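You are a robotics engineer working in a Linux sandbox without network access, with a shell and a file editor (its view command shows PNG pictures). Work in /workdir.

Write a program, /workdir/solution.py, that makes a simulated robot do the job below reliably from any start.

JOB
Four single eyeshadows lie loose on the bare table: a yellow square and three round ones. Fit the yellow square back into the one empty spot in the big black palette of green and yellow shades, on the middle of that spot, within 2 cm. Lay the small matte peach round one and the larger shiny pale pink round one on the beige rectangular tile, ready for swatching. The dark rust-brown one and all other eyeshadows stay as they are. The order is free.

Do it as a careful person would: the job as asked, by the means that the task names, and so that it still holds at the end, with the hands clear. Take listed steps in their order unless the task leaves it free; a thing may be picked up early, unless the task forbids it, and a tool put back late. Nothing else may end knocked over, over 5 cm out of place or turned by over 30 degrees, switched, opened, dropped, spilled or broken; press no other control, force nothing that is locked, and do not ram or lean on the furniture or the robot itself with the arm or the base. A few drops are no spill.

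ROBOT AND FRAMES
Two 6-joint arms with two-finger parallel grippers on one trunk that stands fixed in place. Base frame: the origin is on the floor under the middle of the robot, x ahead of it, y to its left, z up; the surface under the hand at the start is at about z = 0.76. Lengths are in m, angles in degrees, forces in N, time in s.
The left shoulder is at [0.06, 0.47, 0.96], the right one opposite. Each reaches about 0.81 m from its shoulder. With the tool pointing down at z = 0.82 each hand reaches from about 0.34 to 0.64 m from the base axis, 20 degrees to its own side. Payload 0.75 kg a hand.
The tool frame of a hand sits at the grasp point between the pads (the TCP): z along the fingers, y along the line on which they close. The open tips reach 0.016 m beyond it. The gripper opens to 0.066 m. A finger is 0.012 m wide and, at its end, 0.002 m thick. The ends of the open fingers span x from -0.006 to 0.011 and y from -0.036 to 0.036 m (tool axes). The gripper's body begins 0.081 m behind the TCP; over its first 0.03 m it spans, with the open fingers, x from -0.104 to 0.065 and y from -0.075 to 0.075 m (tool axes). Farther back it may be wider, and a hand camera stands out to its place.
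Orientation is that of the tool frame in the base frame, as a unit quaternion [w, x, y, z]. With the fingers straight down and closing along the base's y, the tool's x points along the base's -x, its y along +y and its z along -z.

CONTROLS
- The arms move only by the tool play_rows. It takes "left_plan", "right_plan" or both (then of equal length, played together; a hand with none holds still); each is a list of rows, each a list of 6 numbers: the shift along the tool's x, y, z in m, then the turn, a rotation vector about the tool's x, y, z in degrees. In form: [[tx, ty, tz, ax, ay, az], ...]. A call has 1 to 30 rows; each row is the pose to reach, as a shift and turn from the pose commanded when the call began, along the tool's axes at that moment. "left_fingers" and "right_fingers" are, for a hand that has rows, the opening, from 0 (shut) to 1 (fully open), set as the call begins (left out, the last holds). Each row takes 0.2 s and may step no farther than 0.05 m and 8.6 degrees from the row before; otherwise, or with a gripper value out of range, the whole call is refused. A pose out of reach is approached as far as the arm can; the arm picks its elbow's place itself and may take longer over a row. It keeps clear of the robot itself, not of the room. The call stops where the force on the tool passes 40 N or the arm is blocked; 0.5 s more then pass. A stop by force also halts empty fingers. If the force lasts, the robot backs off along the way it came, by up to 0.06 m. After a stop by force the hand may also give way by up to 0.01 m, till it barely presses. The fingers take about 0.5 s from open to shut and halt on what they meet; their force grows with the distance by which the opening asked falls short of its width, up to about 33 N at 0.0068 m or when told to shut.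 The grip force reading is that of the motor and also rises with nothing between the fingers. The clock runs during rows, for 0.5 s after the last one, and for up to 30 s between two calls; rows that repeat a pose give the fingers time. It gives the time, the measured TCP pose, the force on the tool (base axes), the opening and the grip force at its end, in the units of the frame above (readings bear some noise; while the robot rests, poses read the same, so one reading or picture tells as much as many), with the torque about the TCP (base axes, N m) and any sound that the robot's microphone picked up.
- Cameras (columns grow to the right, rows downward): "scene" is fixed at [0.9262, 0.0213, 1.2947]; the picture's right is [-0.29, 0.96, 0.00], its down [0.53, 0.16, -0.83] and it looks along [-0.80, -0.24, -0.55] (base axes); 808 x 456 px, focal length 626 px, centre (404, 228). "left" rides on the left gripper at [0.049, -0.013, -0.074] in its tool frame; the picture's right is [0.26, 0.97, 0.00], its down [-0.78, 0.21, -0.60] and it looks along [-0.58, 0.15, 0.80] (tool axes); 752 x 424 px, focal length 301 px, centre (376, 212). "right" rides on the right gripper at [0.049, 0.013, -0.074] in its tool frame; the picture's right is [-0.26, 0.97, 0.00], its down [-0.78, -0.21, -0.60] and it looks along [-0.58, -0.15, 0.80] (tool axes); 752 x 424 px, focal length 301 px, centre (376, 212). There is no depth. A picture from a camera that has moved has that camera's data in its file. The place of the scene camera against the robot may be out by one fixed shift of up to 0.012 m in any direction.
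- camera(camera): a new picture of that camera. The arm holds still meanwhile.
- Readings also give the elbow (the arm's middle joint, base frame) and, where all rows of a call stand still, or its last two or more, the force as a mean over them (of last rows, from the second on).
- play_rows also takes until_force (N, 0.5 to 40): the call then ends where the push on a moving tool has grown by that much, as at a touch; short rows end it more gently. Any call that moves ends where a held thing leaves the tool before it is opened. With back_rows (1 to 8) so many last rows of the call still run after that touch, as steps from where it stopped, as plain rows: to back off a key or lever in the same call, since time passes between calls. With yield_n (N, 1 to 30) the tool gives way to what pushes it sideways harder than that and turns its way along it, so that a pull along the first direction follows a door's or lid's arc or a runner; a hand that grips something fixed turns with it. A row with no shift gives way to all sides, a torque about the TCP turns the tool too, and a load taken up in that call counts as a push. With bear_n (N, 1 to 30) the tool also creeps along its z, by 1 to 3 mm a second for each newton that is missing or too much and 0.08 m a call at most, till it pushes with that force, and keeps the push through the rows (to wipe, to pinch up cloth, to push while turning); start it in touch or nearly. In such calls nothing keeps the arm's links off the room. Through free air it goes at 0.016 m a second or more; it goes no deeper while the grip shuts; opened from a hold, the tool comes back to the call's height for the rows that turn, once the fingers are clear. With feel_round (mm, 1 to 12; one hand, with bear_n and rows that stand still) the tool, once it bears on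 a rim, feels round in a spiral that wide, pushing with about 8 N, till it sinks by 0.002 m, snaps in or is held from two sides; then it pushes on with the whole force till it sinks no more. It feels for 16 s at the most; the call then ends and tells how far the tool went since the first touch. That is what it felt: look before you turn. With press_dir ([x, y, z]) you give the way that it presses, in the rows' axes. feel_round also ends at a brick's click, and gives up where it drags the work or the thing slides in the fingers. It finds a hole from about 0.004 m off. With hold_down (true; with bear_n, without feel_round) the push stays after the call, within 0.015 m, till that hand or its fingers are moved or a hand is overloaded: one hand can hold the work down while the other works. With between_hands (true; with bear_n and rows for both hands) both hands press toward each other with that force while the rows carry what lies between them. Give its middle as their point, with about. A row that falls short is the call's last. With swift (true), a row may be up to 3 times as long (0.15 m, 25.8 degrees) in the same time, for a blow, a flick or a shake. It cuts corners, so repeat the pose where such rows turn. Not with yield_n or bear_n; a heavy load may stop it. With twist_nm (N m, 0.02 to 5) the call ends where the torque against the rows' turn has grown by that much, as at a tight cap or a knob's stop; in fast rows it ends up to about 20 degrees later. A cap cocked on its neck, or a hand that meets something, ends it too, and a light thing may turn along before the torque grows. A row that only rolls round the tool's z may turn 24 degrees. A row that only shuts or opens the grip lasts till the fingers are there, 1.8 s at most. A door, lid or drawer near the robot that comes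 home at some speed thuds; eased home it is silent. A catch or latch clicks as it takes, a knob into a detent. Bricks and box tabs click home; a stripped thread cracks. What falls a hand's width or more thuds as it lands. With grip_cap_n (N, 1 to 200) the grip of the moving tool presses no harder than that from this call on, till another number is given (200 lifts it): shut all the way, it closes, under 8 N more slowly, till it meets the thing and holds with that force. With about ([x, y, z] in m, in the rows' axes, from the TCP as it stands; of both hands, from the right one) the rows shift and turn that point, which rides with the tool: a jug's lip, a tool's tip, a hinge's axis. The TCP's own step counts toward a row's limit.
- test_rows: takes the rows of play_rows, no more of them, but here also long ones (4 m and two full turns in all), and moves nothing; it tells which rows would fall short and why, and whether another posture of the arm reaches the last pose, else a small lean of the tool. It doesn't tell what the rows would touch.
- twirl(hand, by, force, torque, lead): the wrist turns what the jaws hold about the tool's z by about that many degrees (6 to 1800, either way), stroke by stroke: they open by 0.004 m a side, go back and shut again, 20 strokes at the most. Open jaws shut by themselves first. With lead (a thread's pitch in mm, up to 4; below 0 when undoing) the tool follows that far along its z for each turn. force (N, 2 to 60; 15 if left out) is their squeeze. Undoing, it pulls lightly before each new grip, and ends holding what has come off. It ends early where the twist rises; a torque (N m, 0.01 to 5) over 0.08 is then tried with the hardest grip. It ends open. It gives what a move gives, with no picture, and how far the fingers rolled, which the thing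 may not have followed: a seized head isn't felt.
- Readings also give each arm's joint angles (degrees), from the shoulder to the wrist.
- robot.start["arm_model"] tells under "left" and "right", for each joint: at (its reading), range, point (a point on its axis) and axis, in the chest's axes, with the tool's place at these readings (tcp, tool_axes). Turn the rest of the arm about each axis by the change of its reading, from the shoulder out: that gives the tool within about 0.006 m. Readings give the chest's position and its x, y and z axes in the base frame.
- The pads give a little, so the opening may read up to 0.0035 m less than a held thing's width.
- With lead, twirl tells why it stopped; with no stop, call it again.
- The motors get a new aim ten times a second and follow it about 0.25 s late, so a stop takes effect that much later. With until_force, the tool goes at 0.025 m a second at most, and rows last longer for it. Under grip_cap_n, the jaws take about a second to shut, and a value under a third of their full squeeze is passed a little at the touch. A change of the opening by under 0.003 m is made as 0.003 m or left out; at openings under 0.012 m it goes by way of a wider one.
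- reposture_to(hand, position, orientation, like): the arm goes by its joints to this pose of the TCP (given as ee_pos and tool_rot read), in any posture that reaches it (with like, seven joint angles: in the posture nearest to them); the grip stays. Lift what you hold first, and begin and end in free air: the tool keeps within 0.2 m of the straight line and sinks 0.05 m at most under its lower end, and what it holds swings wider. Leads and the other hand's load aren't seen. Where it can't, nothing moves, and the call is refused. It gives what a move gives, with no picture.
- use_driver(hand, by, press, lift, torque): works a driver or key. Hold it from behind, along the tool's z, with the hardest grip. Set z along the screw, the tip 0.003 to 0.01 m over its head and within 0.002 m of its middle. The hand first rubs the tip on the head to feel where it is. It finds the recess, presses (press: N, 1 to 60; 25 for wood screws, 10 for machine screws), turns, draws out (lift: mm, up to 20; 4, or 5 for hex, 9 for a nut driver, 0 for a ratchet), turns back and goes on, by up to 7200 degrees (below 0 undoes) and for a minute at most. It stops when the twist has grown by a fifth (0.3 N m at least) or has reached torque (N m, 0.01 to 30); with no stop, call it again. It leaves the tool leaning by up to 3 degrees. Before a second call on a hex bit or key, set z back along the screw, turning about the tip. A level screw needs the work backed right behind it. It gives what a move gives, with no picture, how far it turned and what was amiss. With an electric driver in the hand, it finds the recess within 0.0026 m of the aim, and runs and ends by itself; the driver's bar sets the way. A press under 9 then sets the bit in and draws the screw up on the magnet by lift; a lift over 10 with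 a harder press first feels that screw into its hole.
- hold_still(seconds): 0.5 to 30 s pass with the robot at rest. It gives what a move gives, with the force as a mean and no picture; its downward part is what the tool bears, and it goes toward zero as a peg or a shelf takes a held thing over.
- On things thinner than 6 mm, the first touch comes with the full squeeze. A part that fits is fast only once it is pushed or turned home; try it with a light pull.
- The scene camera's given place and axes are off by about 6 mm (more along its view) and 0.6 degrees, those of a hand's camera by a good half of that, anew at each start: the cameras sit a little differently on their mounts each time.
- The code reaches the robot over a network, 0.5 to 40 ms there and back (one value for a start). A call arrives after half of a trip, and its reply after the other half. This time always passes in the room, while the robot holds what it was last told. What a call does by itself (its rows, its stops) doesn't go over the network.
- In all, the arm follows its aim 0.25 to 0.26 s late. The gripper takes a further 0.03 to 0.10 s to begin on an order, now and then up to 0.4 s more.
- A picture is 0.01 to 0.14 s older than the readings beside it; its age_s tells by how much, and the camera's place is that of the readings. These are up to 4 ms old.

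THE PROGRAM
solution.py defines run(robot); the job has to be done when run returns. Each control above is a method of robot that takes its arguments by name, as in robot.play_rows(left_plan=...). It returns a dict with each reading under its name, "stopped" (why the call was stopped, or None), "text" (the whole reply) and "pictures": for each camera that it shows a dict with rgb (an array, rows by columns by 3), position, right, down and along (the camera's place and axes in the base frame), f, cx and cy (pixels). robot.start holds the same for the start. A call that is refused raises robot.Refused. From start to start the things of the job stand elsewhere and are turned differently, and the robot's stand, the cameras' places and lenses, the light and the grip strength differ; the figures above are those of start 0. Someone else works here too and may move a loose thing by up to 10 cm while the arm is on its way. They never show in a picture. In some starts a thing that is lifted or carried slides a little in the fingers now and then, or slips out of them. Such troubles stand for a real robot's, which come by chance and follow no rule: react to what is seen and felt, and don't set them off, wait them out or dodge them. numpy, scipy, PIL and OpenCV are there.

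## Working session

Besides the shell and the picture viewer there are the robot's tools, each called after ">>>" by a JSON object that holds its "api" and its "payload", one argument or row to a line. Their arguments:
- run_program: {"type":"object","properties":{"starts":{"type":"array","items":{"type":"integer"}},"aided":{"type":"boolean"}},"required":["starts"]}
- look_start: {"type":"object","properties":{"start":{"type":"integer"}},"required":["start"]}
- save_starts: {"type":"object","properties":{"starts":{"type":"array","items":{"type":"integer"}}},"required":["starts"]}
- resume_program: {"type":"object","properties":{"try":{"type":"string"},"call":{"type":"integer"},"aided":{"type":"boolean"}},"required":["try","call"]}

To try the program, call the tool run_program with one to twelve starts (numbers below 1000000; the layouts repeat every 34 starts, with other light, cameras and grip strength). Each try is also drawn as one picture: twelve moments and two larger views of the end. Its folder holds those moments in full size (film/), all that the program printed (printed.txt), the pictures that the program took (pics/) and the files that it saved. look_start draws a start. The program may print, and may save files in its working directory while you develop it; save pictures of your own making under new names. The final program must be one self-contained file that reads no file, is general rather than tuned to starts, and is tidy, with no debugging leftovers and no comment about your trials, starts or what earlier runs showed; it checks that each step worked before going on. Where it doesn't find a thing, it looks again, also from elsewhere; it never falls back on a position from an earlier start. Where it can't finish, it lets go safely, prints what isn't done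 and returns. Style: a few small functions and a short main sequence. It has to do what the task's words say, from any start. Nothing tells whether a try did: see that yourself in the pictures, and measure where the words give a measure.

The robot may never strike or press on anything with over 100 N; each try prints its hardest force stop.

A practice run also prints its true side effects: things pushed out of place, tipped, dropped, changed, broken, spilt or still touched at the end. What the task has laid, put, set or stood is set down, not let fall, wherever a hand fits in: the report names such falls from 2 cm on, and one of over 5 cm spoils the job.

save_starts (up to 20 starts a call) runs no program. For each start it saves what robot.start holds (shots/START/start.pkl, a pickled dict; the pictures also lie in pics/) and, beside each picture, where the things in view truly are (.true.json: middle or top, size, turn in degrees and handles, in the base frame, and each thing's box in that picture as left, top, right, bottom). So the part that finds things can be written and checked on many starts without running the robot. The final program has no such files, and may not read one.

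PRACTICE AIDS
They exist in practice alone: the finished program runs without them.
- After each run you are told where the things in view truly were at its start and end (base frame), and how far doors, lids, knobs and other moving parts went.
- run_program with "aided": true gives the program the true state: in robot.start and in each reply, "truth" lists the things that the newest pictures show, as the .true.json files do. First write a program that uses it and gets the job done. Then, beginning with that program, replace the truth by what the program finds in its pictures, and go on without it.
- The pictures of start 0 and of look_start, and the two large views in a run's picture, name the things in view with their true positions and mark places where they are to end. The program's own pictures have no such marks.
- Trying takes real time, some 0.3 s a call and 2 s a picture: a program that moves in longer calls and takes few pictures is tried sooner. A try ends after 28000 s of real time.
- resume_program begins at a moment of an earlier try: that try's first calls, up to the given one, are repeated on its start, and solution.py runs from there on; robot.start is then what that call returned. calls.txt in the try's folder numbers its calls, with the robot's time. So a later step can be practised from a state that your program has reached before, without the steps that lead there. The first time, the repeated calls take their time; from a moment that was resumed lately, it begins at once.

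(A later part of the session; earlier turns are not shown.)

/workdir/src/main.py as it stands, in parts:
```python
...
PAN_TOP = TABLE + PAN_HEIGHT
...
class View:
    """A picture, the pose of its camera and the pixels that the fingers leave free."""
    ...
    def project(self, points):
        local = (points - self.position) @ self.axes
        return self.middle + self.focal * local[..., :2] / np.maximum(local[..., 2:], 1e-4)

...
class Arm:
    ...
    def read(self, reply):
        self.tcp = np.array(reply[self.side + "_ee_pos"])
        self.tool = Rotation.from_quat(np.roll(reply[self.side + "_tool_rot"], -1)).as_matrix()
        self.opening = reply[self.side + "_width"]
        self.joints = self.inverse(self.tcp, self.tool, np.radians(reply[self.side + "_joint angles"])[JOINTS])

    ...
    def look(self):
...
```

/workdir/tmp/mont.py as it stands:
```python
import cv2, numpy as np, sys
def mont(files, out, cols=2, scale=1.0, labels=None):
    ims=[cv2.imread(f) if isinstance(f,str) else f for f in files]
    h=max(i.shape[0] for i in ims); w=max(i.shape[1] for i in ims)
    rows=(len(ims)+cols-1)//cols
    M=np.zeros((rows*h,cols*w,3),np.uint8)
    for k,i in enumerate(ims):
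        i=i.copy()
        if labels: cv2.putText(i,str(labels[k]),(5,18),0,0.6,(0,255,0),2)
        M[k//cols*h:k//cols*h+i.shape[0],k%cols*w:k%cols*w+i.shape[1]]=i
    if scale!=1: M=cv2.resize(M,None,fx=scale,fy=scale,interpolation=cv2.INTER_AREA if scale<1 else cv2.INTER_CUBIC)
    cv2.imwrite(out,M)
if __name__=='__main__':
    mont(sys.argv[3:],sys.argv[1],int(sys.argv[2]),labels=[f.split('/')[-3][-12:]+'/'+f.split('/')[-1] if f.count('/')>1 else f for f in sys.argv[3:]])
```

```bash
cd /workdir && grep -v truth runs/005_start2/log.txt | cut -c1-230
```

```text
  1    2.5 move right [ 0.32 -0.62  0.98] [0. 0.] err [-1.4362  1.4241 -0.3983] w 0.0660
  2    7.0 move left [0.32 0.62 0.98] [0. 0.] err [-3.732  -5.5438 -8.9907] w 0.0660
  3    7.0 survey view [0.4880 [ 0.528 -0.308]] [square(0.3861,-0.2462,-7,0.52) tile(0.3737,-0.0579,84,1.00) round(0.3065,-0.2180,-32,0.37) round(0.2795,-0.0955,0,0.62) round(0.2700,-0.3030,-21,0.58)]
  4   11.5 move right [ 0.513  -0.308   0.8275] [0. 0.] err [-2.932  -1.132  -1.6999] w 0.0660
  5   11.5 look right view [-1.2982  3.6817 -0.743 ]
  5   11.5 gap [ 0.5316 -0.2906  0.1222] <14> [ 0.0182  0.0396 -0.0014]
  6   13.5 move right [ 0.5266 -0.2906  0.8025] [0. 0.] err [-1.7888  1.2555 -0.0903] w 0.0660
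  7   13.5 look right view [-1.2657  3.6895 -0.666 ]
  7   13.5 gap [ 0.5343 -0.292   0.1396] <14> [ 0.0037 -0.0028  0.0002]
  8   16.2 move right [ 0.3861 -0.2462  0.83  ] [-7.0423  0.    ] err [ 2.8029 -0.8622  2.0409] w 0.0660
  9   16.2 look right view [-1.2468  3.6895 -0.5035]
  9   16.2 recognise square(0.3861,-0.2462,-7,0.52) [square(0.3901,-0.2347,1,0.50) round(0.5141,-0.2812,9,0.47) round(0.5106,-0.2542,21,0.44)]
  9   16.2 measure [ 0.3901 -0.2347  0.0123] [[ 0.3903 -0.2342  0.0132]] [0.005  0.0005 0.001 ]
 10   17.7 move right [ 0.3903 -0.2342  0.79  ] [0.7547 0.    ] err [ 1.9513  1.9726 -1.1156] w 0.0422
 11   17.7 look right view [-1.2367  3.6904 -0.5967]
 11   17.7 measure [ 0.3903 -0.2342  0.0132] [[ 0.3925 -0.2338  0.0154]] [-0.0033 -0.0059  0.0007]
 12   18.8 move right [ 0.3925 -0.2338  0.772 ] [0.8819 0.    ] err [0.582  1.0178 1.1733] w 0.0422
 13   18.8 look right view [-1.2362  3.692  -0.6968]
 13   18.8 measure [ 0.3925 -0.2338  0.0154] [[ 0.392  -0.2343  0.0167]] [-0.0022  0.0069  0.0001]
 14   20.5 move right [ 0.392  -0.2343  0.754 ] [0.8819 0.    ] err [1.8356 0.2013 6.037 ] w 0.0415
 15   20.5 look right view [-1.2339  3.6921 -0.7181]
 15   20.5 measure [ 0.392  -0.2343  0.0167] [[ 0.3915 -0.2343  0.0306]] [-0.0337  0.0525 -0.0009]
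 15   20.5 under [ 2.4087 -0.2143 -0.7323]
 16   24.4 fingers right 0 0.0250
 17   25.5 move right [ 0.3938 -0.2337  0.786 ] [0.8819 0.    ] err [-0.7309  0.0514  1.8255] w 0.0250
 18   27.6 move right [ 0.5343 -0.292   0.786 ] [8. 0.] err [ 0.2879  0.7282 -1.9599] w 0.0250
 19   27.6 look right view [-1.2339  3.6921 -0.7181]
 19   27.6 sight 8 [-0.0038 -0.0008  0.0003] <8>
 19   27.6 square 0 [[ 0.532  -0.2906  0.1286]] [-0.0033  0.0336 -0.0012]
 19   27.6 held [ 0.5319 -0.2906  0.7889] 0.1286 [-2.8452 -0.3334  4.5744] -0.4793
 20   29.1 move right [ 0.5371 -0.2916  0.7734] [8.7893 0.    ] err [-0.7907  1.5952 -2.5711] w 0.0250
 21   29.1 look right view [-1.2339  3.6921 -0.7181]
 21   29.1 sight 7 [-0.0016 -0.0004  0.0002] <7>
 21   29.1 square 0 [[ 0.5334 -0.2901  0.1364]] [-0.0045  0.0381 -0.0013]
 21   29.1 held [ 0.5334 -0.2901  0.7758] 0.1364 [-2.7045 -0.0519  4.7417] 0.1881
 22   30.4 move right [ 0.537  -0.2919  0.7683] [8.911 0.   ] err [1.2911 0.8252 2.1999] w 0.0250
 23   30.4 look right view [-1.2339  3.6921 -0.7181]
 23   30.4 sight 8 [ 0.0004  0.0022 -0.0001] <8>
 23   30.4 square 0 [[ 0.5358 -0.2909  0.1451]] [-0.0088  0.0436 -0.0011]
 23   30.4 held [ 0.5357 -0.2909  0.7749] 0.1451 [-2.6572 -0.187   4.5125] 0.0200
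 24   31.4 move right [ 0.5369 -0.2918  0.7685] [8.859 0.   ] err [ 0.9925  0.3164 -0.3387] w 0.0250
 25   31.4 look right view [-1.2339  3.6921 -0.7181]
 25   31.4 sight 7 [ 0.0006 -0.0013 -0.0001] <7>
 25   31.4 square 0 [[ 0.5352 -0.2917  0.138 ]] [-0.0107  0.0476 -0.0013]
 25   31.4 held [ 0.5352 -0.2917  0.7727] 0.1380 [-2.8174 -0.1209  4.6805] 0.7381
 26   32.5 move right [ 0.5371 -0.2918  0.7683] [8.6982 0.    ] err [-0.2713  0.5687 -0.2652] w 0.0250
 27   32.5 look right view [-1.2339  3.6921 -0.7181]
 27   32.5 sight 7 [-0.0002 -0.001   0.0004] <7>
 27   32.5 square 0 [[ 0.5344 -0.2916  0.1388]] [-0.0105  0.0447 -0.001 ]
 27   32.5 held [ 0.5343 -0.2916  0.7728] 0.1388 [-2.4941 -0.4961  4.3546] 1.5205
 28   34.4 fingers right 0.0310 0.0310
 29   35.5 move right [ 0.5362 -0.2914  0.796 ] [8.6982 0.    ] err [-0.5887 -1.1036 -2.7078] w 0.0310
 30   37.3 fingers right 0.0660 0.0659
 31   37.3 look right view [-1.2345  3.6923 -0.6585]
 31   37.3 sight 11 [-0.0001  0.001  -0.0005] <11>
 31   37.3 square 0 [[ 0.5352 -0.2914  0.1385]] [-0.0021 -0.0064  0.0008]
 31   37.3 seated [ 0.5352 -0.2914  0.7667] 0.1385 0.6879
 32   39.1 move right [ 0.5364 -0.2921  0.88  ] [8.6982 0.    ] err [-2.1679 -0.2971 -0.0586] w 0.0659
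 33   42.3 move right [ 0.32 -0.62  0.98] [0. 0.] err [-2.6761  0.303   0.944 ] w 0.0659
 34   42.3 survey view [0.4880 [ 0.528 -0.308]] [tile(0.3737,-0.0579,84,1.00) round(0.3064,-0.2182,-37,0.38) round(0.2795,-0.0955,1,0.62) round(0.2700,-0.3030,-26,0.57)]
 35   46.5 move right [ 0.27  -0.303  0.83 ] [38.4429  0.    ] err [ 1.4792 -0.2043 -3.2581] w 0.0659
 36   46.5 look right view [-1.2309  3.6923 -0.6087]
 36   46.5 recognise round(0.2700,-0.3030,-26,0.57) [round(0.2750,-0.2865,6,0.58)]
 36   46.5 measure [ 0.275  -0.2865  0.0977] [[ 0.2746 -0.2871  0.0977]] [-0.0069  0.0016 -0.0007]
 37   47.9 move right [ 0.2746 -0.2871  0.79  ] [38.4429  0.    ] err [0.8186 2.3904 1.0477] w 0.0460
 38   47.9 look right view [-1.2308  3.6923 -0.5315]
 38   47.9 measure [ 0.2746 -0.2871  0.0977] [[ 0.2776 -0.2864  0.0977]] [ 0.0067 -0.0119  0.0007]
 39   49.0 move right [ 0.2776 -0.2864  0.772 ] [38.4429  0.    ] err [1.2349 0.2383 1.7096] w 0.0420
 40   49.0 look right view [-1.2308  3.6923 -0.3216]
 40   49.0 measure [ 0.2776 -0.2864  0.0977] [[ 0.277  -0.2871  0.0977]] [-0.0013  0.0003  0.0006]
 41   50.9 move right [ 0.277  -0.2871  0.754 ] [38.4429  0.    ] err [ 1.9711 -1.0769  5.2235] w 0.0418
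 42   50.9 look right view [-1.2308  3.6923 -0.2983]
 42   50.9 measure [ 0.277  -0.2871  0.0977] [[ 0.277  -0.2869  0.0977]] [-0.0065  0.0015  0.0007]
 42   50.9 under [ 0.8401  2.2279 -0.0825]
 43   54.2 fingers right 0 0.0247
 44   55.4 move right [ 0.277  -0.2854  0.786 ] [38.4429  0.    ] err [ 1.1613 -0.8759  1.439 ] w 0.0247
 45   58.3 move right [ 0.3759 -0.0371  0.786 ] [53.8658  0.    ] err [-1.1918 -4.8242 -5.1593] w 0.0247
 46   58.3 look right view [-1.2308  3.6923 -0.2983]
 46   58.3 tile 1006.8134 tile(0.3797,-0.0439,90,1.00) 1140
 47   59.4 move right [ 0.3797 -0.0229  0.778 ] [53.8658  0.    ] err [ 0.0633 -2.2723 -3.4603] w 0.0247
 48   60.7 move right [ 0.3797 -0.0229  0.761 ] [53.8658  0.    ] err [0.8335 0.7429 5.2388] w 0.0248
 49   60.7 look right view [-1.2308  3.6923 -0.2983]
 49   60.7 tile 993.0 tile(0.3817,-0.0439,90,1.00) 1137
 50   62.6 fingers right 0.0360 0.0358
 51   63.9 move right [ 0.38   -0.0199  0.82  ] [53.8658  0.    ] err [-0.2986  0.8254 -3.3606] w 0.0358
 52   65.6 fingers right 0.0660 0.0658
 53   65.6 look right view [-1.2308  3.6923 -0.0821]
 53   65.6 tile 1456.0 tile(0.3837,-0.0439,90,1.00) 1526
 54   67.3 move right [ 0.3799 -0.0182  0.88  ] [53.8658  0.    ] err [-1.1128  1.284  -2.5604] w 0.0658
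 55   71.6 move right [ 0.32 -0.62  0.98] [0. 0.] err [-1.5008  5.8396 -1.5575] w 0.0658
 56   71.6 survey view [0.4880 [ 0.528 -0.308]] [tile(0.3756,-0.0589,84,1.00) round(0.3064,-0.2182,-37,0.37) round(0.2795,-0.0955,-4,0.62)]
 57   77.3 move right [ 0.2795 -0.0955  0.83  ] [59.6048  0.    ] err [-1.3342 -1.1486  1.1391] w 0.0658
 58   77.3 look right view [-1.2308  3.6923 -0.0014]
 58   77.3 recognise round(0.2795,-0.0955,-4,0.62) [round(0.2830,-0.0815,-4,0.64)]
 58   77.3 measure [ 0.283  -0.0815 -0.0651] [[ 0.2832 -0.0818 -0.0651]] [-0.0036 -0.0015  0.0004]
 59   78.6 move right [ 0.2832 -0.0818  0.79  ] [59.6048  0.    ] err [1.0992 0.4714 1.6155] w 0.0461
 60   78.6 look right view [-1.2308  3.6923 -0.0002]
 60   78.6 measure [ 0.2832 -0.0818 -0.0651] [[ 0.2846 -0.0816 -0.0651]] [ 0.0059 -0.0088 -0.0001]
 61   79.8 move right [ 0.2846 -0.0816  0.772 ] [59.6048  0.    ] err [ 2.4002 -0.1627  0.3372] w 0.0418
 62   79.8 look right view [-1.2308  3.6923 -0.0001]
 62   79.8 measure [ 0.2846 -0.0816 -0.0651] [[ 0.2842 -0.0825 -0.0651]] [-0.0047  0.0129  0.0002]
 63   81.5 move right [ 0.2842 -0.0825  0.754 ] [59.6048  0.    ] err [2.8697 0.5866 5.8857] w 0.0419
 64   81.5 look right view [-1.2308  3.6923 -0.0001]
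 64   81.5 measure [ 0.2842 -0.0825 -0.0651] [[ 0.2843 -0.0825 -0.0651]] [0.0069 0.0017 0.0001]
 64   81.5 under [ 1.8867  2.104  -0.0497]
 65   85.0 fingers right 0 0.0248
 66   86.2 move right [ 0.2872 -0.0806  0.786 ] [59.6048  0.    ] err [-0.8158 -1.9476 -1.7363] w 0.0247
 67   87.7 move right [ 0.3735 -0.0798  0.786 ] [51.1998  0.    ] err [ 0.6581 -1.721  -1.036 ] w 0.0248
 68   87.7 look right view [-1.2308  3.6923 -0.0001]
 68   87.7 tile 624.6066 tile(0.4096,-0.0929,135,1.00) 1258
 69   89.2 move right [ 0.4245 -0.1076  0.778 ] [51.1998  0.    ] err [ 2.58   -1.1943 -0.4363] w 0.0248
 70   90.7 move right [ 0.4245 -0.1076  0.761 ] [51.1998  0.    ] err [0.9392 0.4022 0.1638] w 0.0247
 71   91.6 move right [ 0.4245 -0.1076  0.757 ] [51.1998  0.    ] err [0.8392 0.1023 3.1639] w 0.0248
 72   92.8 move right [ 0.4245 -0.1076  0.753 ] [51.1998  0.    ] err [2.0549 1.2562 7.1647] w 0.0248
 73   92.8 look right view [-1.2308  3.6923 -0.0001]
 73   92.8 tile 565.98975 tile(0.3476,-0.0649,177,1.00) 963
 74   94.6 fingers right 0.0360 0.0358
 75   96.0 move right [ 0.425  -0.1039  0.82  ] [51.1998  0.    ] err [0.1663 3.0599 0.2637] w 0.0358
 76   97.7 fingers right 0.0660 0.0658
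 77   97.7 look right view [-1.2308  3.6923 -0.0001]
 77   97.7 tile 967.35736 tile(0.3676,-0.0429,90,1.00) 1202
 78   99.3 move right [ 0.4262 -0.1003  0.88  ] [51.1998  0.    ] err [ 0.0135  0.0584 -0.4363] w 0.0658
 79  103.2 move right [ 0.32 -0.62  0.98] [0. 0.] err [-1.0521  4.8377 -1.0334] w 0.0658
 80  103.2 survey view [0.4880 [ 0.528 -0.308]] [tile(0.3689,-0.0486,83,1.00) round(0.3065,-0.2180,-38,0.37) round(0.4205,-0.1215,3,0.72)]
 81  108.9 move right [ 0.4205 -0.1215  0.83  ] [44.0057  0.    ] err [-1.8388 -1.3694 -0.3361] w 0.0658
 82  108.9 look right view [-1.2308  3.6923  0.    ]
 82  108.9 recognise round(0.4205,-0.1215,3,0.72) [round(0.4240,-0.1080,-45,0.72) round(0.5290,-0.0190,-1,0.46) round(0.5280,-0.2560,5,0.23) round(0.5285,0.0120,8,0.25) round(0.5538,-0.2478,-35,0.61)]
 82  108.9 measure [ 0.424  -0.108  -0.7854] [[ 0.4231 -0.1077 -0.7854]] [ 0.0056  0.0124 -0.0009]
 83  110.5 move right [ 0.4231 -0.1077  0.79  ] [44.0057  0.    ] err [ 1.2005  0.824  -1.001 ] w 0.0418
 84  110.5 look right view [-1.2308  3.6923  0.    ]
 84  110.5 measure [ 0.4231 -0.1077 -0.7854] [[ 0.4256 -0.1084 -0.7854]] [ 0.     -0.014   0.0003]
 85  111.6 move right [ 0.4256 -0.1084  0.772 ] [44.0057  0.    ] err [2.9605 1.5797 0.8602] w 0.0418
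 86  111.6 look right view [-1.2316  3.6914  0.0018]
 86  111.6 measure [ 0.4256 -0.1084 -0.7854] [[ 0.4249 -0.109  -0.7854]] [0.0038 0.0207 0.    ]
 87  113.3 move right [ 0.4249 -0.109   0.754 ] [44.0057  0.    ] err [3.0056 1.3161 5.9939] w 0.0414
 88  113.3 look right view [-1.2747  3.6484  0.0945]
 88  113.3 measure [ 0.4249 -0.109  -0.7854] [[ 0.4257 -0.1088 -0.7854]] [-0.0008 -0.0169  0.0007]
 88  113.3 under [2.4387 0.7505 0.6825]
 89  115.8 fingers right 0 0.0250
 90  117.0 move right [ 0.4229 -0.1013  0.786 ] [44.0057  0.    ] err [-2.8631 -0.4225 -2.6739] w 0.0248
 91  118.5 move right [ 0.3715 -0.0277  0.786 ] [54.8216  0.    ] err [ 0.4741  0.2493 -0.3734] w 0.0248
 92  118.5 look right view [-1.2747  3.6484  0.0945]
 92  118.5 tile 1115.8853 tile(0.3749,-0.0326,89,1.00) 1237
 93  119.6 move right [ 0.3753 -0.0116  0.778 ] [54.8216  0.    ] err [ 0.3651 -0.5283 -0.2741] w 0.0248
 94  121.1 move right [ 0.3753 -0.0116  0.761 ] [54.8216  0.    ] err [2.8623 2.8172 8.9286] w 0.0248
 95  121.1 look right view [-1.2747  3.6484  0.0945]
 95  121.1 tile 936.5858 tile(0.3769,-0.0346,89,1.00) 1122
 96  123.0 fingers right 0.0360 0.0358
```

View /workdir/runs/005_start2/film.png

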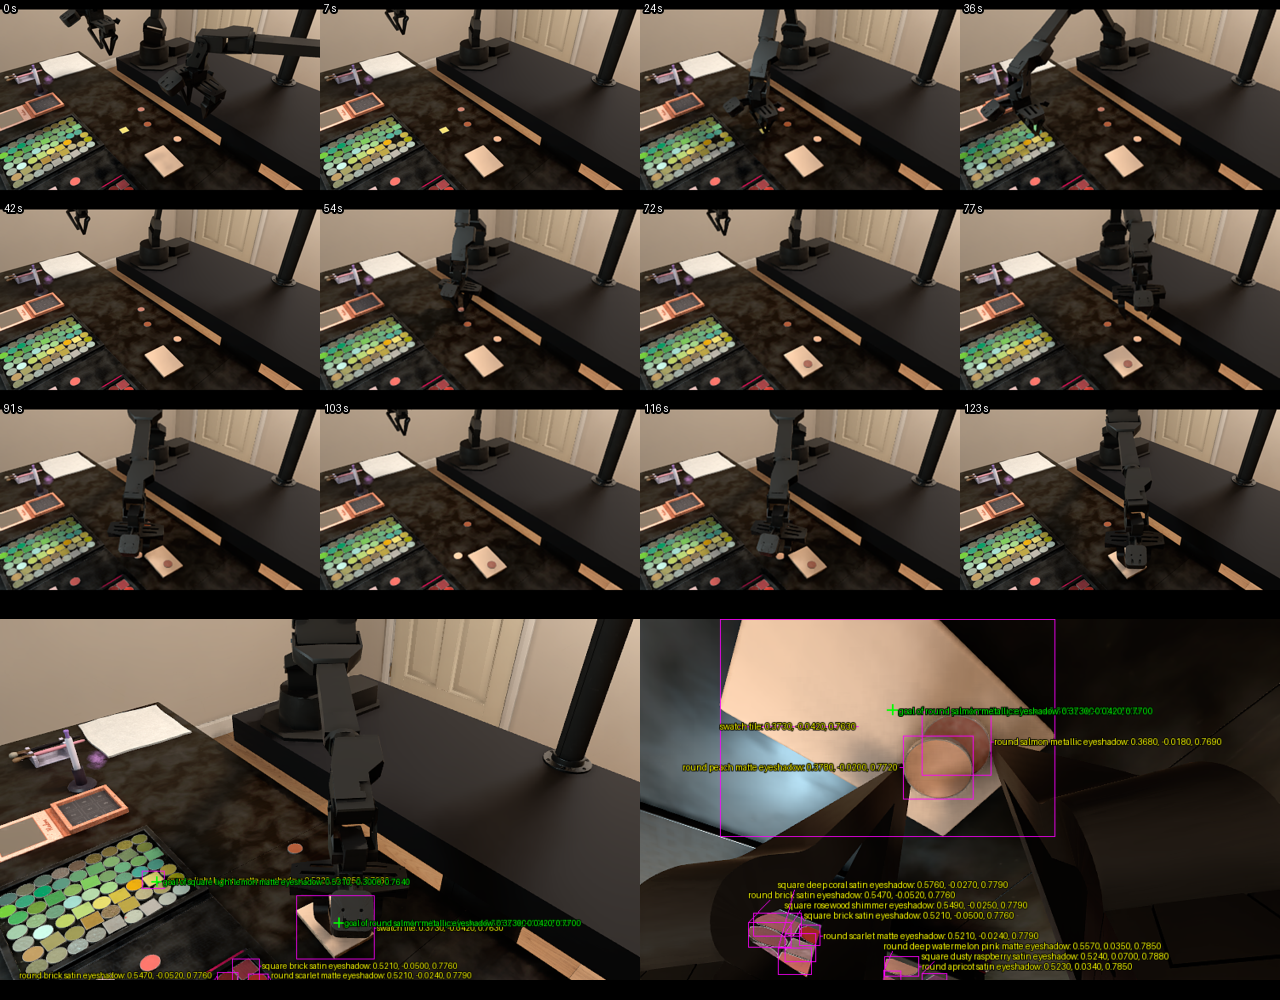

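```bash
cd /workdir && cat > tmp/rv.py <<'E'
import sys,pickle,json,glob; sys.path[:0]=['/workdir/tmp','/workdir/src']
import numpy as np, cv2
import main
from main import *
from mont import mont
np.set_printoptions(precision=4,suppress=True,linewidth=200)
def rundir(r): return r if '/' in r else glob.glob(f'/workdir/runs/{r}*')[0]
_c={}
def log(r):
    d=rundir(r)
    if d not in _c: _c[d]=pickle.load(open(d+'/log.pkl','rb'))
    return _c[d]
def view(r,n,final=True):
    """the view of call n; poses as they were when look() returned"""
    L=log(r); d=rundir(r)
    e=next(e for e in L if e[0]=='camera' and e[1]==n); cam=e[2]['camera']
    p=dict(e[3]['pictures'][cam]); p['rgb']=cv2.imread(f'{d}/pics/{n:03d}_{cam}.png')[...,::-1]
    v=View(p)
    for e in L:
        if e[0]=='note' and e[1]==n and e[2][0]=='look':
            q=e[2][2]; v.position,v.axes,v.pivot=q['position'].copy(),q['axes'].copy(),q['pivot'].copy()
            v.free=np.unpackbits(q['free'])[:v.free.size].reshape(v.free.shape)
    return v
def notes(r,n): return [e[2] for e in log(r) if e[0]=='note' and e[1]==n]
def show(v):
    im=v.rgb.astype(np.uint8)[...,::-1].copy()
    cv2.drawContours(im,cv2.findContours(v.free.copy(),cv2.RETR_LIST,1)[0],-1,(255,0,255),1); return im
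if __name__=='__main__':
    a=sys.argv[1:]; r=None; ims=[]; lab=[]
    for x in a:
        if 'start' in x: r=x
        else: ims.append(show(view(r,int(x)))); lab.append(f'{r} {x}')
    mont(ims,'/workdir/tmp/a.png',2,labels=lab)
E
python tmp/rv.py 005_start2 15 27 31 53 68 73; python - <<'E'
import sys; sys.path[:0]=['/workdir/tmp']
from rv import *
L=log('005_start2')
for e in L:
    if e[0]=='play_rows' and e[1] in (16,94,96): print(e[1],e[2],{k:v for k,v in e[3].items() if k.startswith('right')}); print(e[3]['text'][:1500])
E
```

```text
16 {'right_plan': [[0.0, 0.0, 0.0, 0.0, 0.0, 0.0], [0.0, 0.0, 0.0, 0.0, 0.0, 0.0], [0.0, 0.0, 0.0, 0.0, 0.0, 0.0], [0.0, 0.0, 0.0, 0.0, 0.0, 0.0], [0.0, 0.0, 0.0, 0.0, 0.0, 0.0]], 'right_fingers': 0.0, 'grip_cap_n': 15} {'right_ee_pos': [0.393, -0.2334, 0.7755], 'right_tool_rot': [0.028, -0.003, 1.0, -0.004], 'right_ft_force': [-2.2, -2.2, 16.5], 'right_mean force': [-1.2, -0.33, 16.94], 'right_ft_torque': [-0.01, 0.3, -0.05], 'right_width': 0.025, 'right_gripper_force': 16.2, 'right_joint angles': [36.5, 28.7, 0.0, 108.4, -3.4, 40.7, 38.5], 'right_elbow': [0.218, -0.3529, 1.1949], "right joints allow a turn about the tool's z of": [130.0, -210.0]}
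clock: 24.4
left_ee_pos: [0.3173, 0.6162, 0.9883]
left_tool_rot: [0.0, -0.001, 1.0, -0.017]
left_ft_force: [-2.7, -1.4, 0.1]
left_mean force: [-3.24, -2.51, -0.45]
left_ft_torque: [0.13, -0.14, 0.0]
left_width: 0.066
left_gripper_force: 0.0
left_joint angles: [-30.7, -9.4, 0.0, 114.5, 1.6, 75.9, -31.0]
left_elbow: [0.0681, 0.4751, 1.2661]
right_ee_pos: [0.393, -0.2334, 0.7755]
right_tool_rot: [0.028, -0.003, 1.0, -0.004]
right_ft_force: [-2.2, -2.2, 16.5]
right_mean force: [-1.2, -0.33, 16.94]
right_ft_torque: [-0.01, 0.3, -0.05]
right_width: 0.025
right_gripper_force: 16.2
right_joint angles: [36.5, 28.7, 0.0, 108.4, -3.4, 40.7, 38.5]
right_elbow: [0.218, -0.3529, 1.1949]
right joints allow a turn about the tool's z of: [130.0, -210.0]
chest position: [-0.0002, 0.0004, 0.9599]
chest axes: [[1.0, 0.0, 0.0002], [0.0, 1.0, -0.0001], [-0.0002, 0.0001, 1.0]]
94 {'right_plan': [[0.002407210047771465, -0.0006282025055492612, 0.008694277834662893, -0.10601663017288991, 0.13623031595496227, -0.002996891922485659], [0.0024988291678908546, -0.00037241346200005924, 0.012855149313943472, -0.11996314358593028, 0.11595256299275719, -0.0152036436791577], [0.002589763804925369, -0.00012018920705141433, 0.017016057405375175, -0.13387080909516863, 0.09567936552607707, -0.027299750378919], [0.0026800904001274793, 0.00013214309636693433, 0.021176922223458353, -0.14780674537292193, 0.07540415291150458, -0.03941652481707691], [0.0026800904001274793, 0.00013214309636693433, 0.021176922223458353, -0.14780674537292193, 0.07540415291150458, -0.03941652481707691]], 'grip_cap_n': 15} {'right_ee_pos': [0.3772, -0.0099, 0.7847], 'right_tool_rot': [0.025, -0.459, 0.888, -0.005], 'right_ft_force': [8.5, 10.1, 15.7], 'right_ft_torque': [-0.58, 0.4, -0.08], 'right_width': 0.0248, 'right_gripper_force': 15.9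, 'right_joint angles': [56.1, 52.0, 0.0, 60.2, -2.1, 65.6, 2.2], 'right_elbow': [0.212, -0.243, 1.0981], "right joints allow a turn about the tool's z of": [170.0, -170.0]}
clock: 121.1
left_ee_pos: [0.3175, 0.6165, 0.9867]
left_tool_rot: [-0.002, -0.001, 1.0, -0.018]
left_ft_force: [-0.3, 0.5, 0.2]
left_ft_torque: [0.02, -0.01, -0.01]
left_width: 0.066
left_gripper_force: 0.0
left_joint angles: [-30.7, -9.1, 0.0, 114.4, 1.7, 76.0, -31.1]
left_elbow: [0.07, 0.476, 1.266]
right_ee_pos: [0.3772, -0.0099, 0.7847]
right_tool_rot: [0.025, -0.459, 0.888, -0.005]
right_ft_force: [8.5, 10.1, 15.7]
right_ft_torque: [-0.58, 0.4, -0.08]
right_width: 0.0248
right_gripper_force: 15.9
right_joint angles: [56.1, 52.0, 0.0, 60.2, -2.1, 65.6, 2.2]
right_elbow: [0.212, -0.243, 1.0981]
right joints allow a turn about the tool's z of: [170.0, -170.0]
chest position: [-0.0002, 0.0002, 0.9599]
chest axes: [[1.0, 0.0, 0.0003], [0.0, 1.0, 0.0001], [-0.0003, -0.0001, 1.0]]
96 {'right_plan': [[0.0, 0.0, 0.0, 0.0, 0.0, 0.0], [0.0, 0.0, 0.0, 0.0, 0.0, 0.0], [0.0, 0.0, 0.0, 0.0, 0.0, 0.0], [0.0, 0.0, 0.0, 0.0, 0.0, 0.0], [0.0, 0.0, 0.0, 0.0, 0.0, 0.0]], 'right_fingers': 0.5454545454545454, 'grip_cap_n': 15} {'right_ee_pos': [0.3762, -0.01, 0.7819], 'right_tool_rot': [0.026, -0.459, 0.888, -0.004], 'right_ft_force': [7.4, 9.3, 12.3], 'right_mean force': [7.86, 11.17, 13.52], 'right_ft_torque': [-0.34, 0.6, 0.05], 'right_width': 0.0358, 'right_gripper_force': 0.0, 'right_joint angles': [56.2, 52.1, 0.0, 60.6, -2.0, 65.0, 2.2], 'right_elbow': [0.2121, -0.2431, 1.0968], "right joints allow a turn about the tool's z of": [170.0, -170.0]}
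clock: 123.0
left_ee_pos: [0.3175, 0.6165, 0.9867]
left_tool_rot: [-0.002, -0.001, 1.0, -0.018]
left_ft_force: [-0.5, -0.2, 0.5]
left_mean force: [-0.38, -0.23, 0.05]
left_ft_torque: [0.01, 0.0, -0.01]
left_width: 0.066
left_gripper_force: 0.0
left_joint angles: [-30.7, -9.1, 0.0, 114.4, 1.7, 76.0, -31.1]
left_elbow: [0.07, 0.476, 1.266]
right_ee_pos: [0.3762, -0.01, 0.7819]
right_tool_rot: [0.026, -0.459, 0.888, -0.004]
right_ft_force: [7.4, 9.3, 12.3]
right_mean force: [7.86, 11.17, 13.52]
right_ft_torque: [-0.34, 0.6, 0.05]
right_width: 0.0358
right_gripper_force: 0.0
right_joint angles: [56.2, 52.1, 0.0, 60.6, -2.0, 65.0, 2.2]
right_elbow: [0.2121, -0.2431, 1.0968]
right joints allow a turn about the tool's z of: [170.0, -170.0]
chest position: [-0.0002, 0.0003, 0.9599]
chest axes: [[1.0, 0.0, 0.0002], [0.0, 1.0, 0.0], [-0.0002, 0.0, 1.0]][ WARN:0@0.447] global loadsave.cpp:275 findDecoder imread_('/workdir/runs/005_start2/pics/015_right.png'): can't open/read file: check file path/integrity
Traceback (most recent call last):
  File "/workdir/tmp/rv.py", line 32, in <module>
    else: ims.append(show(view(r,int(x)))); lab.append(f'{r} {x}')
                          ~~~~^^^^^^^^^^
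  File "/workdir/tmp/rv.py", line 17, in view
    p=dict(e[3]['pictures'][cam]); p['rgb']=cv2.imread(f'{d}/pics/{n:03d}_{cam}.png')[...,::-1]
                                            ~~~~~~~~~~~~~~~~~~~~~~~~~~~~~~~~~~~~~~~~~^^^^^^^^^^
TypeError: 'NoneType' object is not subscriptable
```

View /workdir/tmp/a.png

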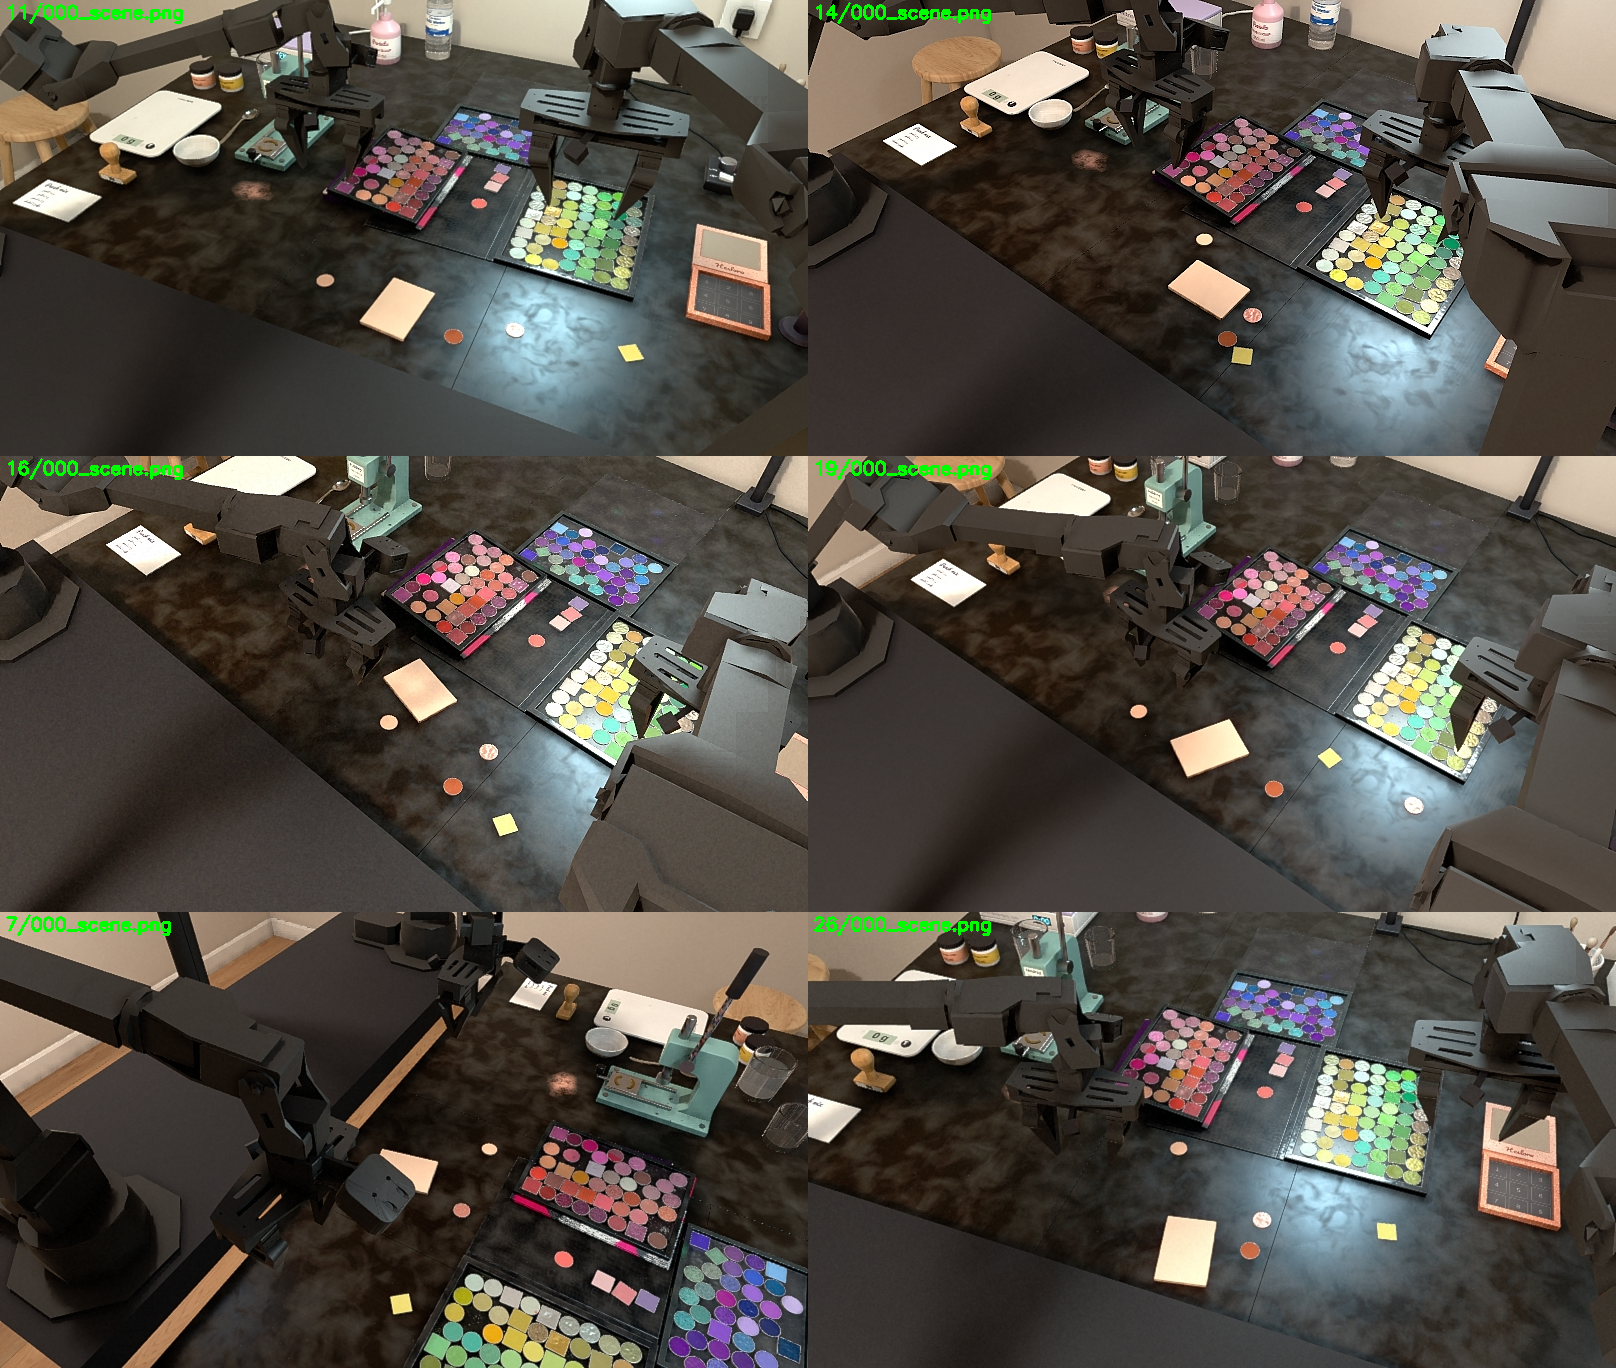

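```bash
cd /workdir && ls runs/005_start2/pics | grep png | tr '\n' ' '; head -12 runs/005_start2/calls.txt | cut -c1-120
python - <<'E'
s=open('/workdir/tmp/rv.py').read()
s=s.replace("""cv2.imread(f'{d}/pics/{n:03d}_{cam}.png')""","""cv2.imread([f for f in sorted(glob.glob(f'{d}/pics/*.png')) if '/000_' not in f][[x[1] for x in L if x[0]=='camera'].index(n)])""")
open('/workdir/tmp/rv.py','w').write(s)
E
python tmp/rv.py 005_start2 15 27 31 53 68 73
```

```text
000_left.png 000_right.png 000_scene.png 004_scene.png 006_right.png 009_right.png 011_right.png 013_right.png 016_right.png 018_right.png 023_right.png 025_right.png 028_right.png 030_right.png 032_right.png 037_right.png 041_scene.png 043_right.png 046_right.png 048_right.png 050_right.png 055_right.png 059_right.png 064_right.png 068_scene.png 071_right.png 073_right.png 075_right.png 077_right.png 082_right.png 088_right.png 093_right.png 097_scene.png 100_right.png 102_right.png 104_right.png 106_right.png 111_right.png 114_right.png 1 2.5 s play_rows
2 7.0 s play_rows
3 7.0 s camera
4 11.5 s play_rows
5 11.5 s camera
6 13.5 s play_rows
7 13.5 s camera
8 16.2 s play_rows
9 16.2 s camera
10 17.7 s play_rows
11 17.7 s camera
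12 18.8 s play_rows
```

View /workdir/tmp/a.png

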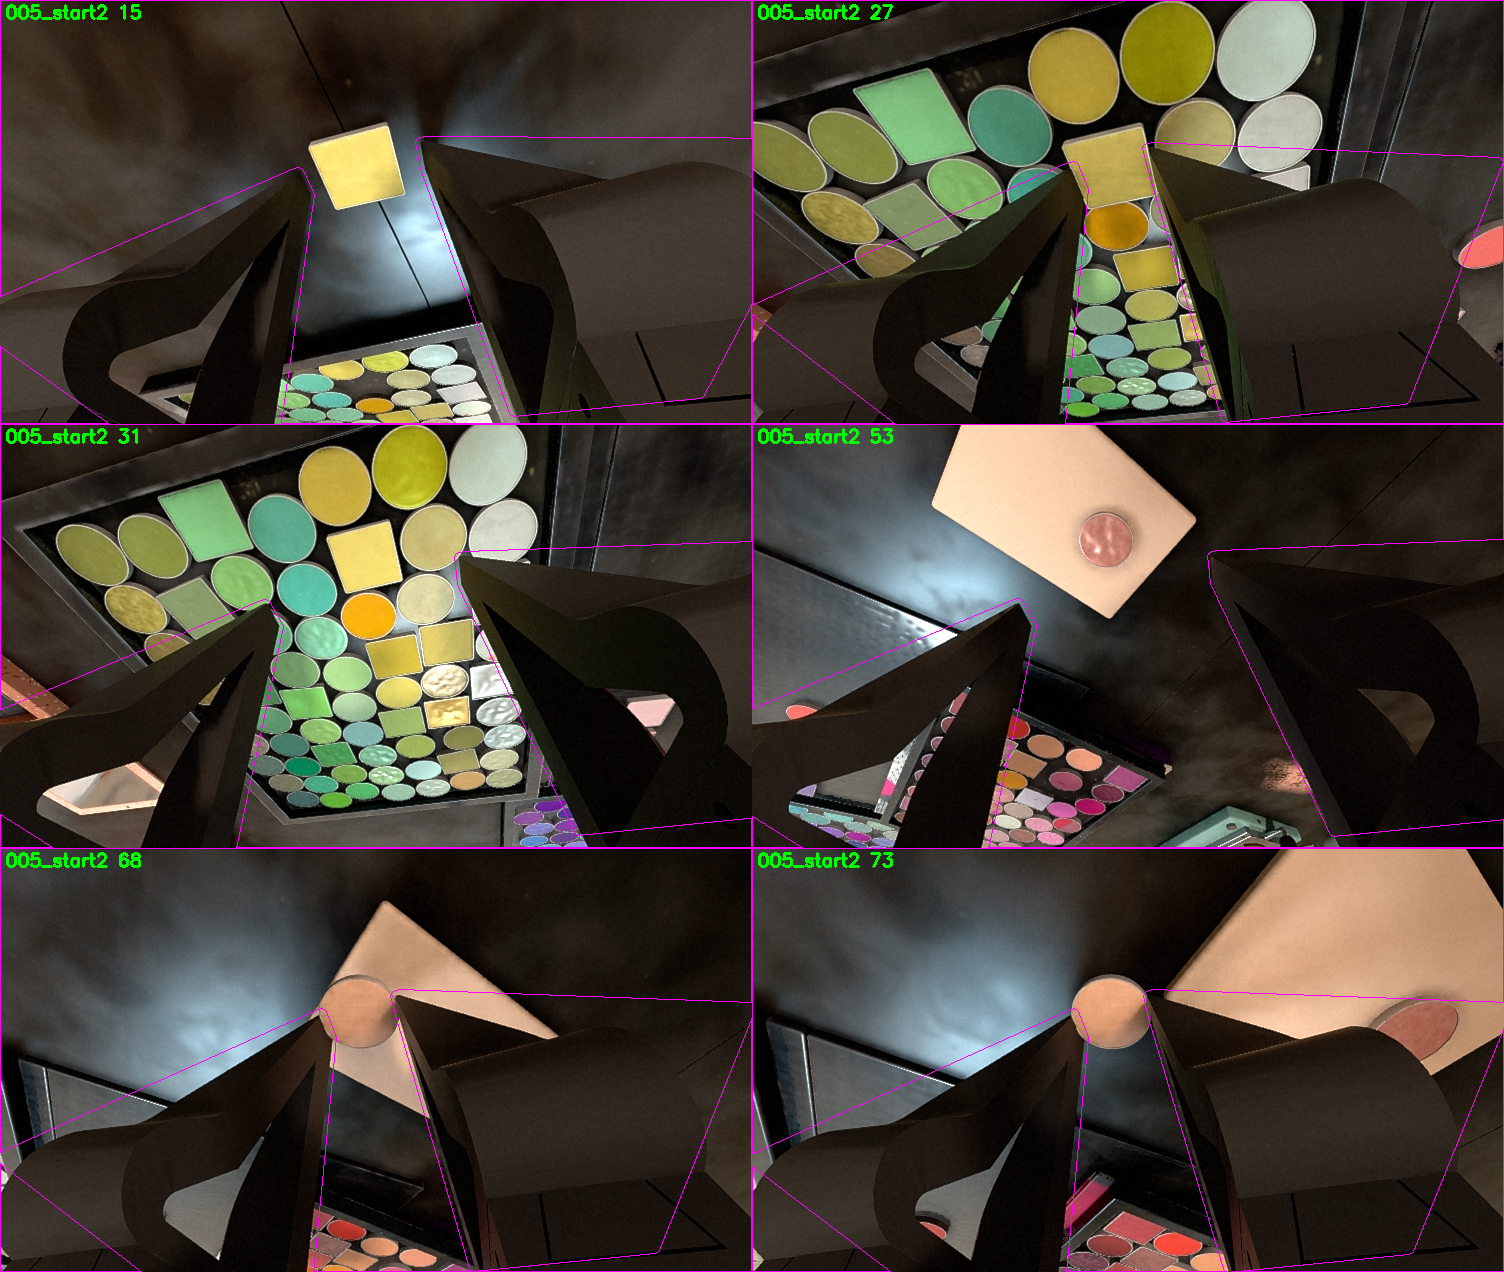

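```bash
cd /workdir && cat > tmp/t4.py <<'E'
from rv import *
ims=[];ns=[9,13,15,19,27,31,38,40,42,53,62,64,84,86,88,95]
for n in ns:
    v=view('005_start2',n); N=notes('005_start2',n)
    c=next((np.r_[x[2][0,:2],PAN_TOP] for x in N if x[0]=='measure'),None)
    if c is None: c=next((x[1] for x in N if x[0] in('held','seated')),None)
    if n==53: u=np.array([353,115])
    elif c is None: u=np.array([358,163])
    else: u=v.project(c).astype(int)
    ims.append(cv2.resize(v.rgb[u[1]-58:u[1]+58,u[0]-62:u[0]+62].astype(np.uint8)[...,::-1],None,fx=3,fy=3,interpolation=cv2.INTER_CUBIC))
mont(ims,'/workdir/tmp/a.png',4,labels=ns)
E
cd tmp && python t4.py
```

```text
(no output)
```

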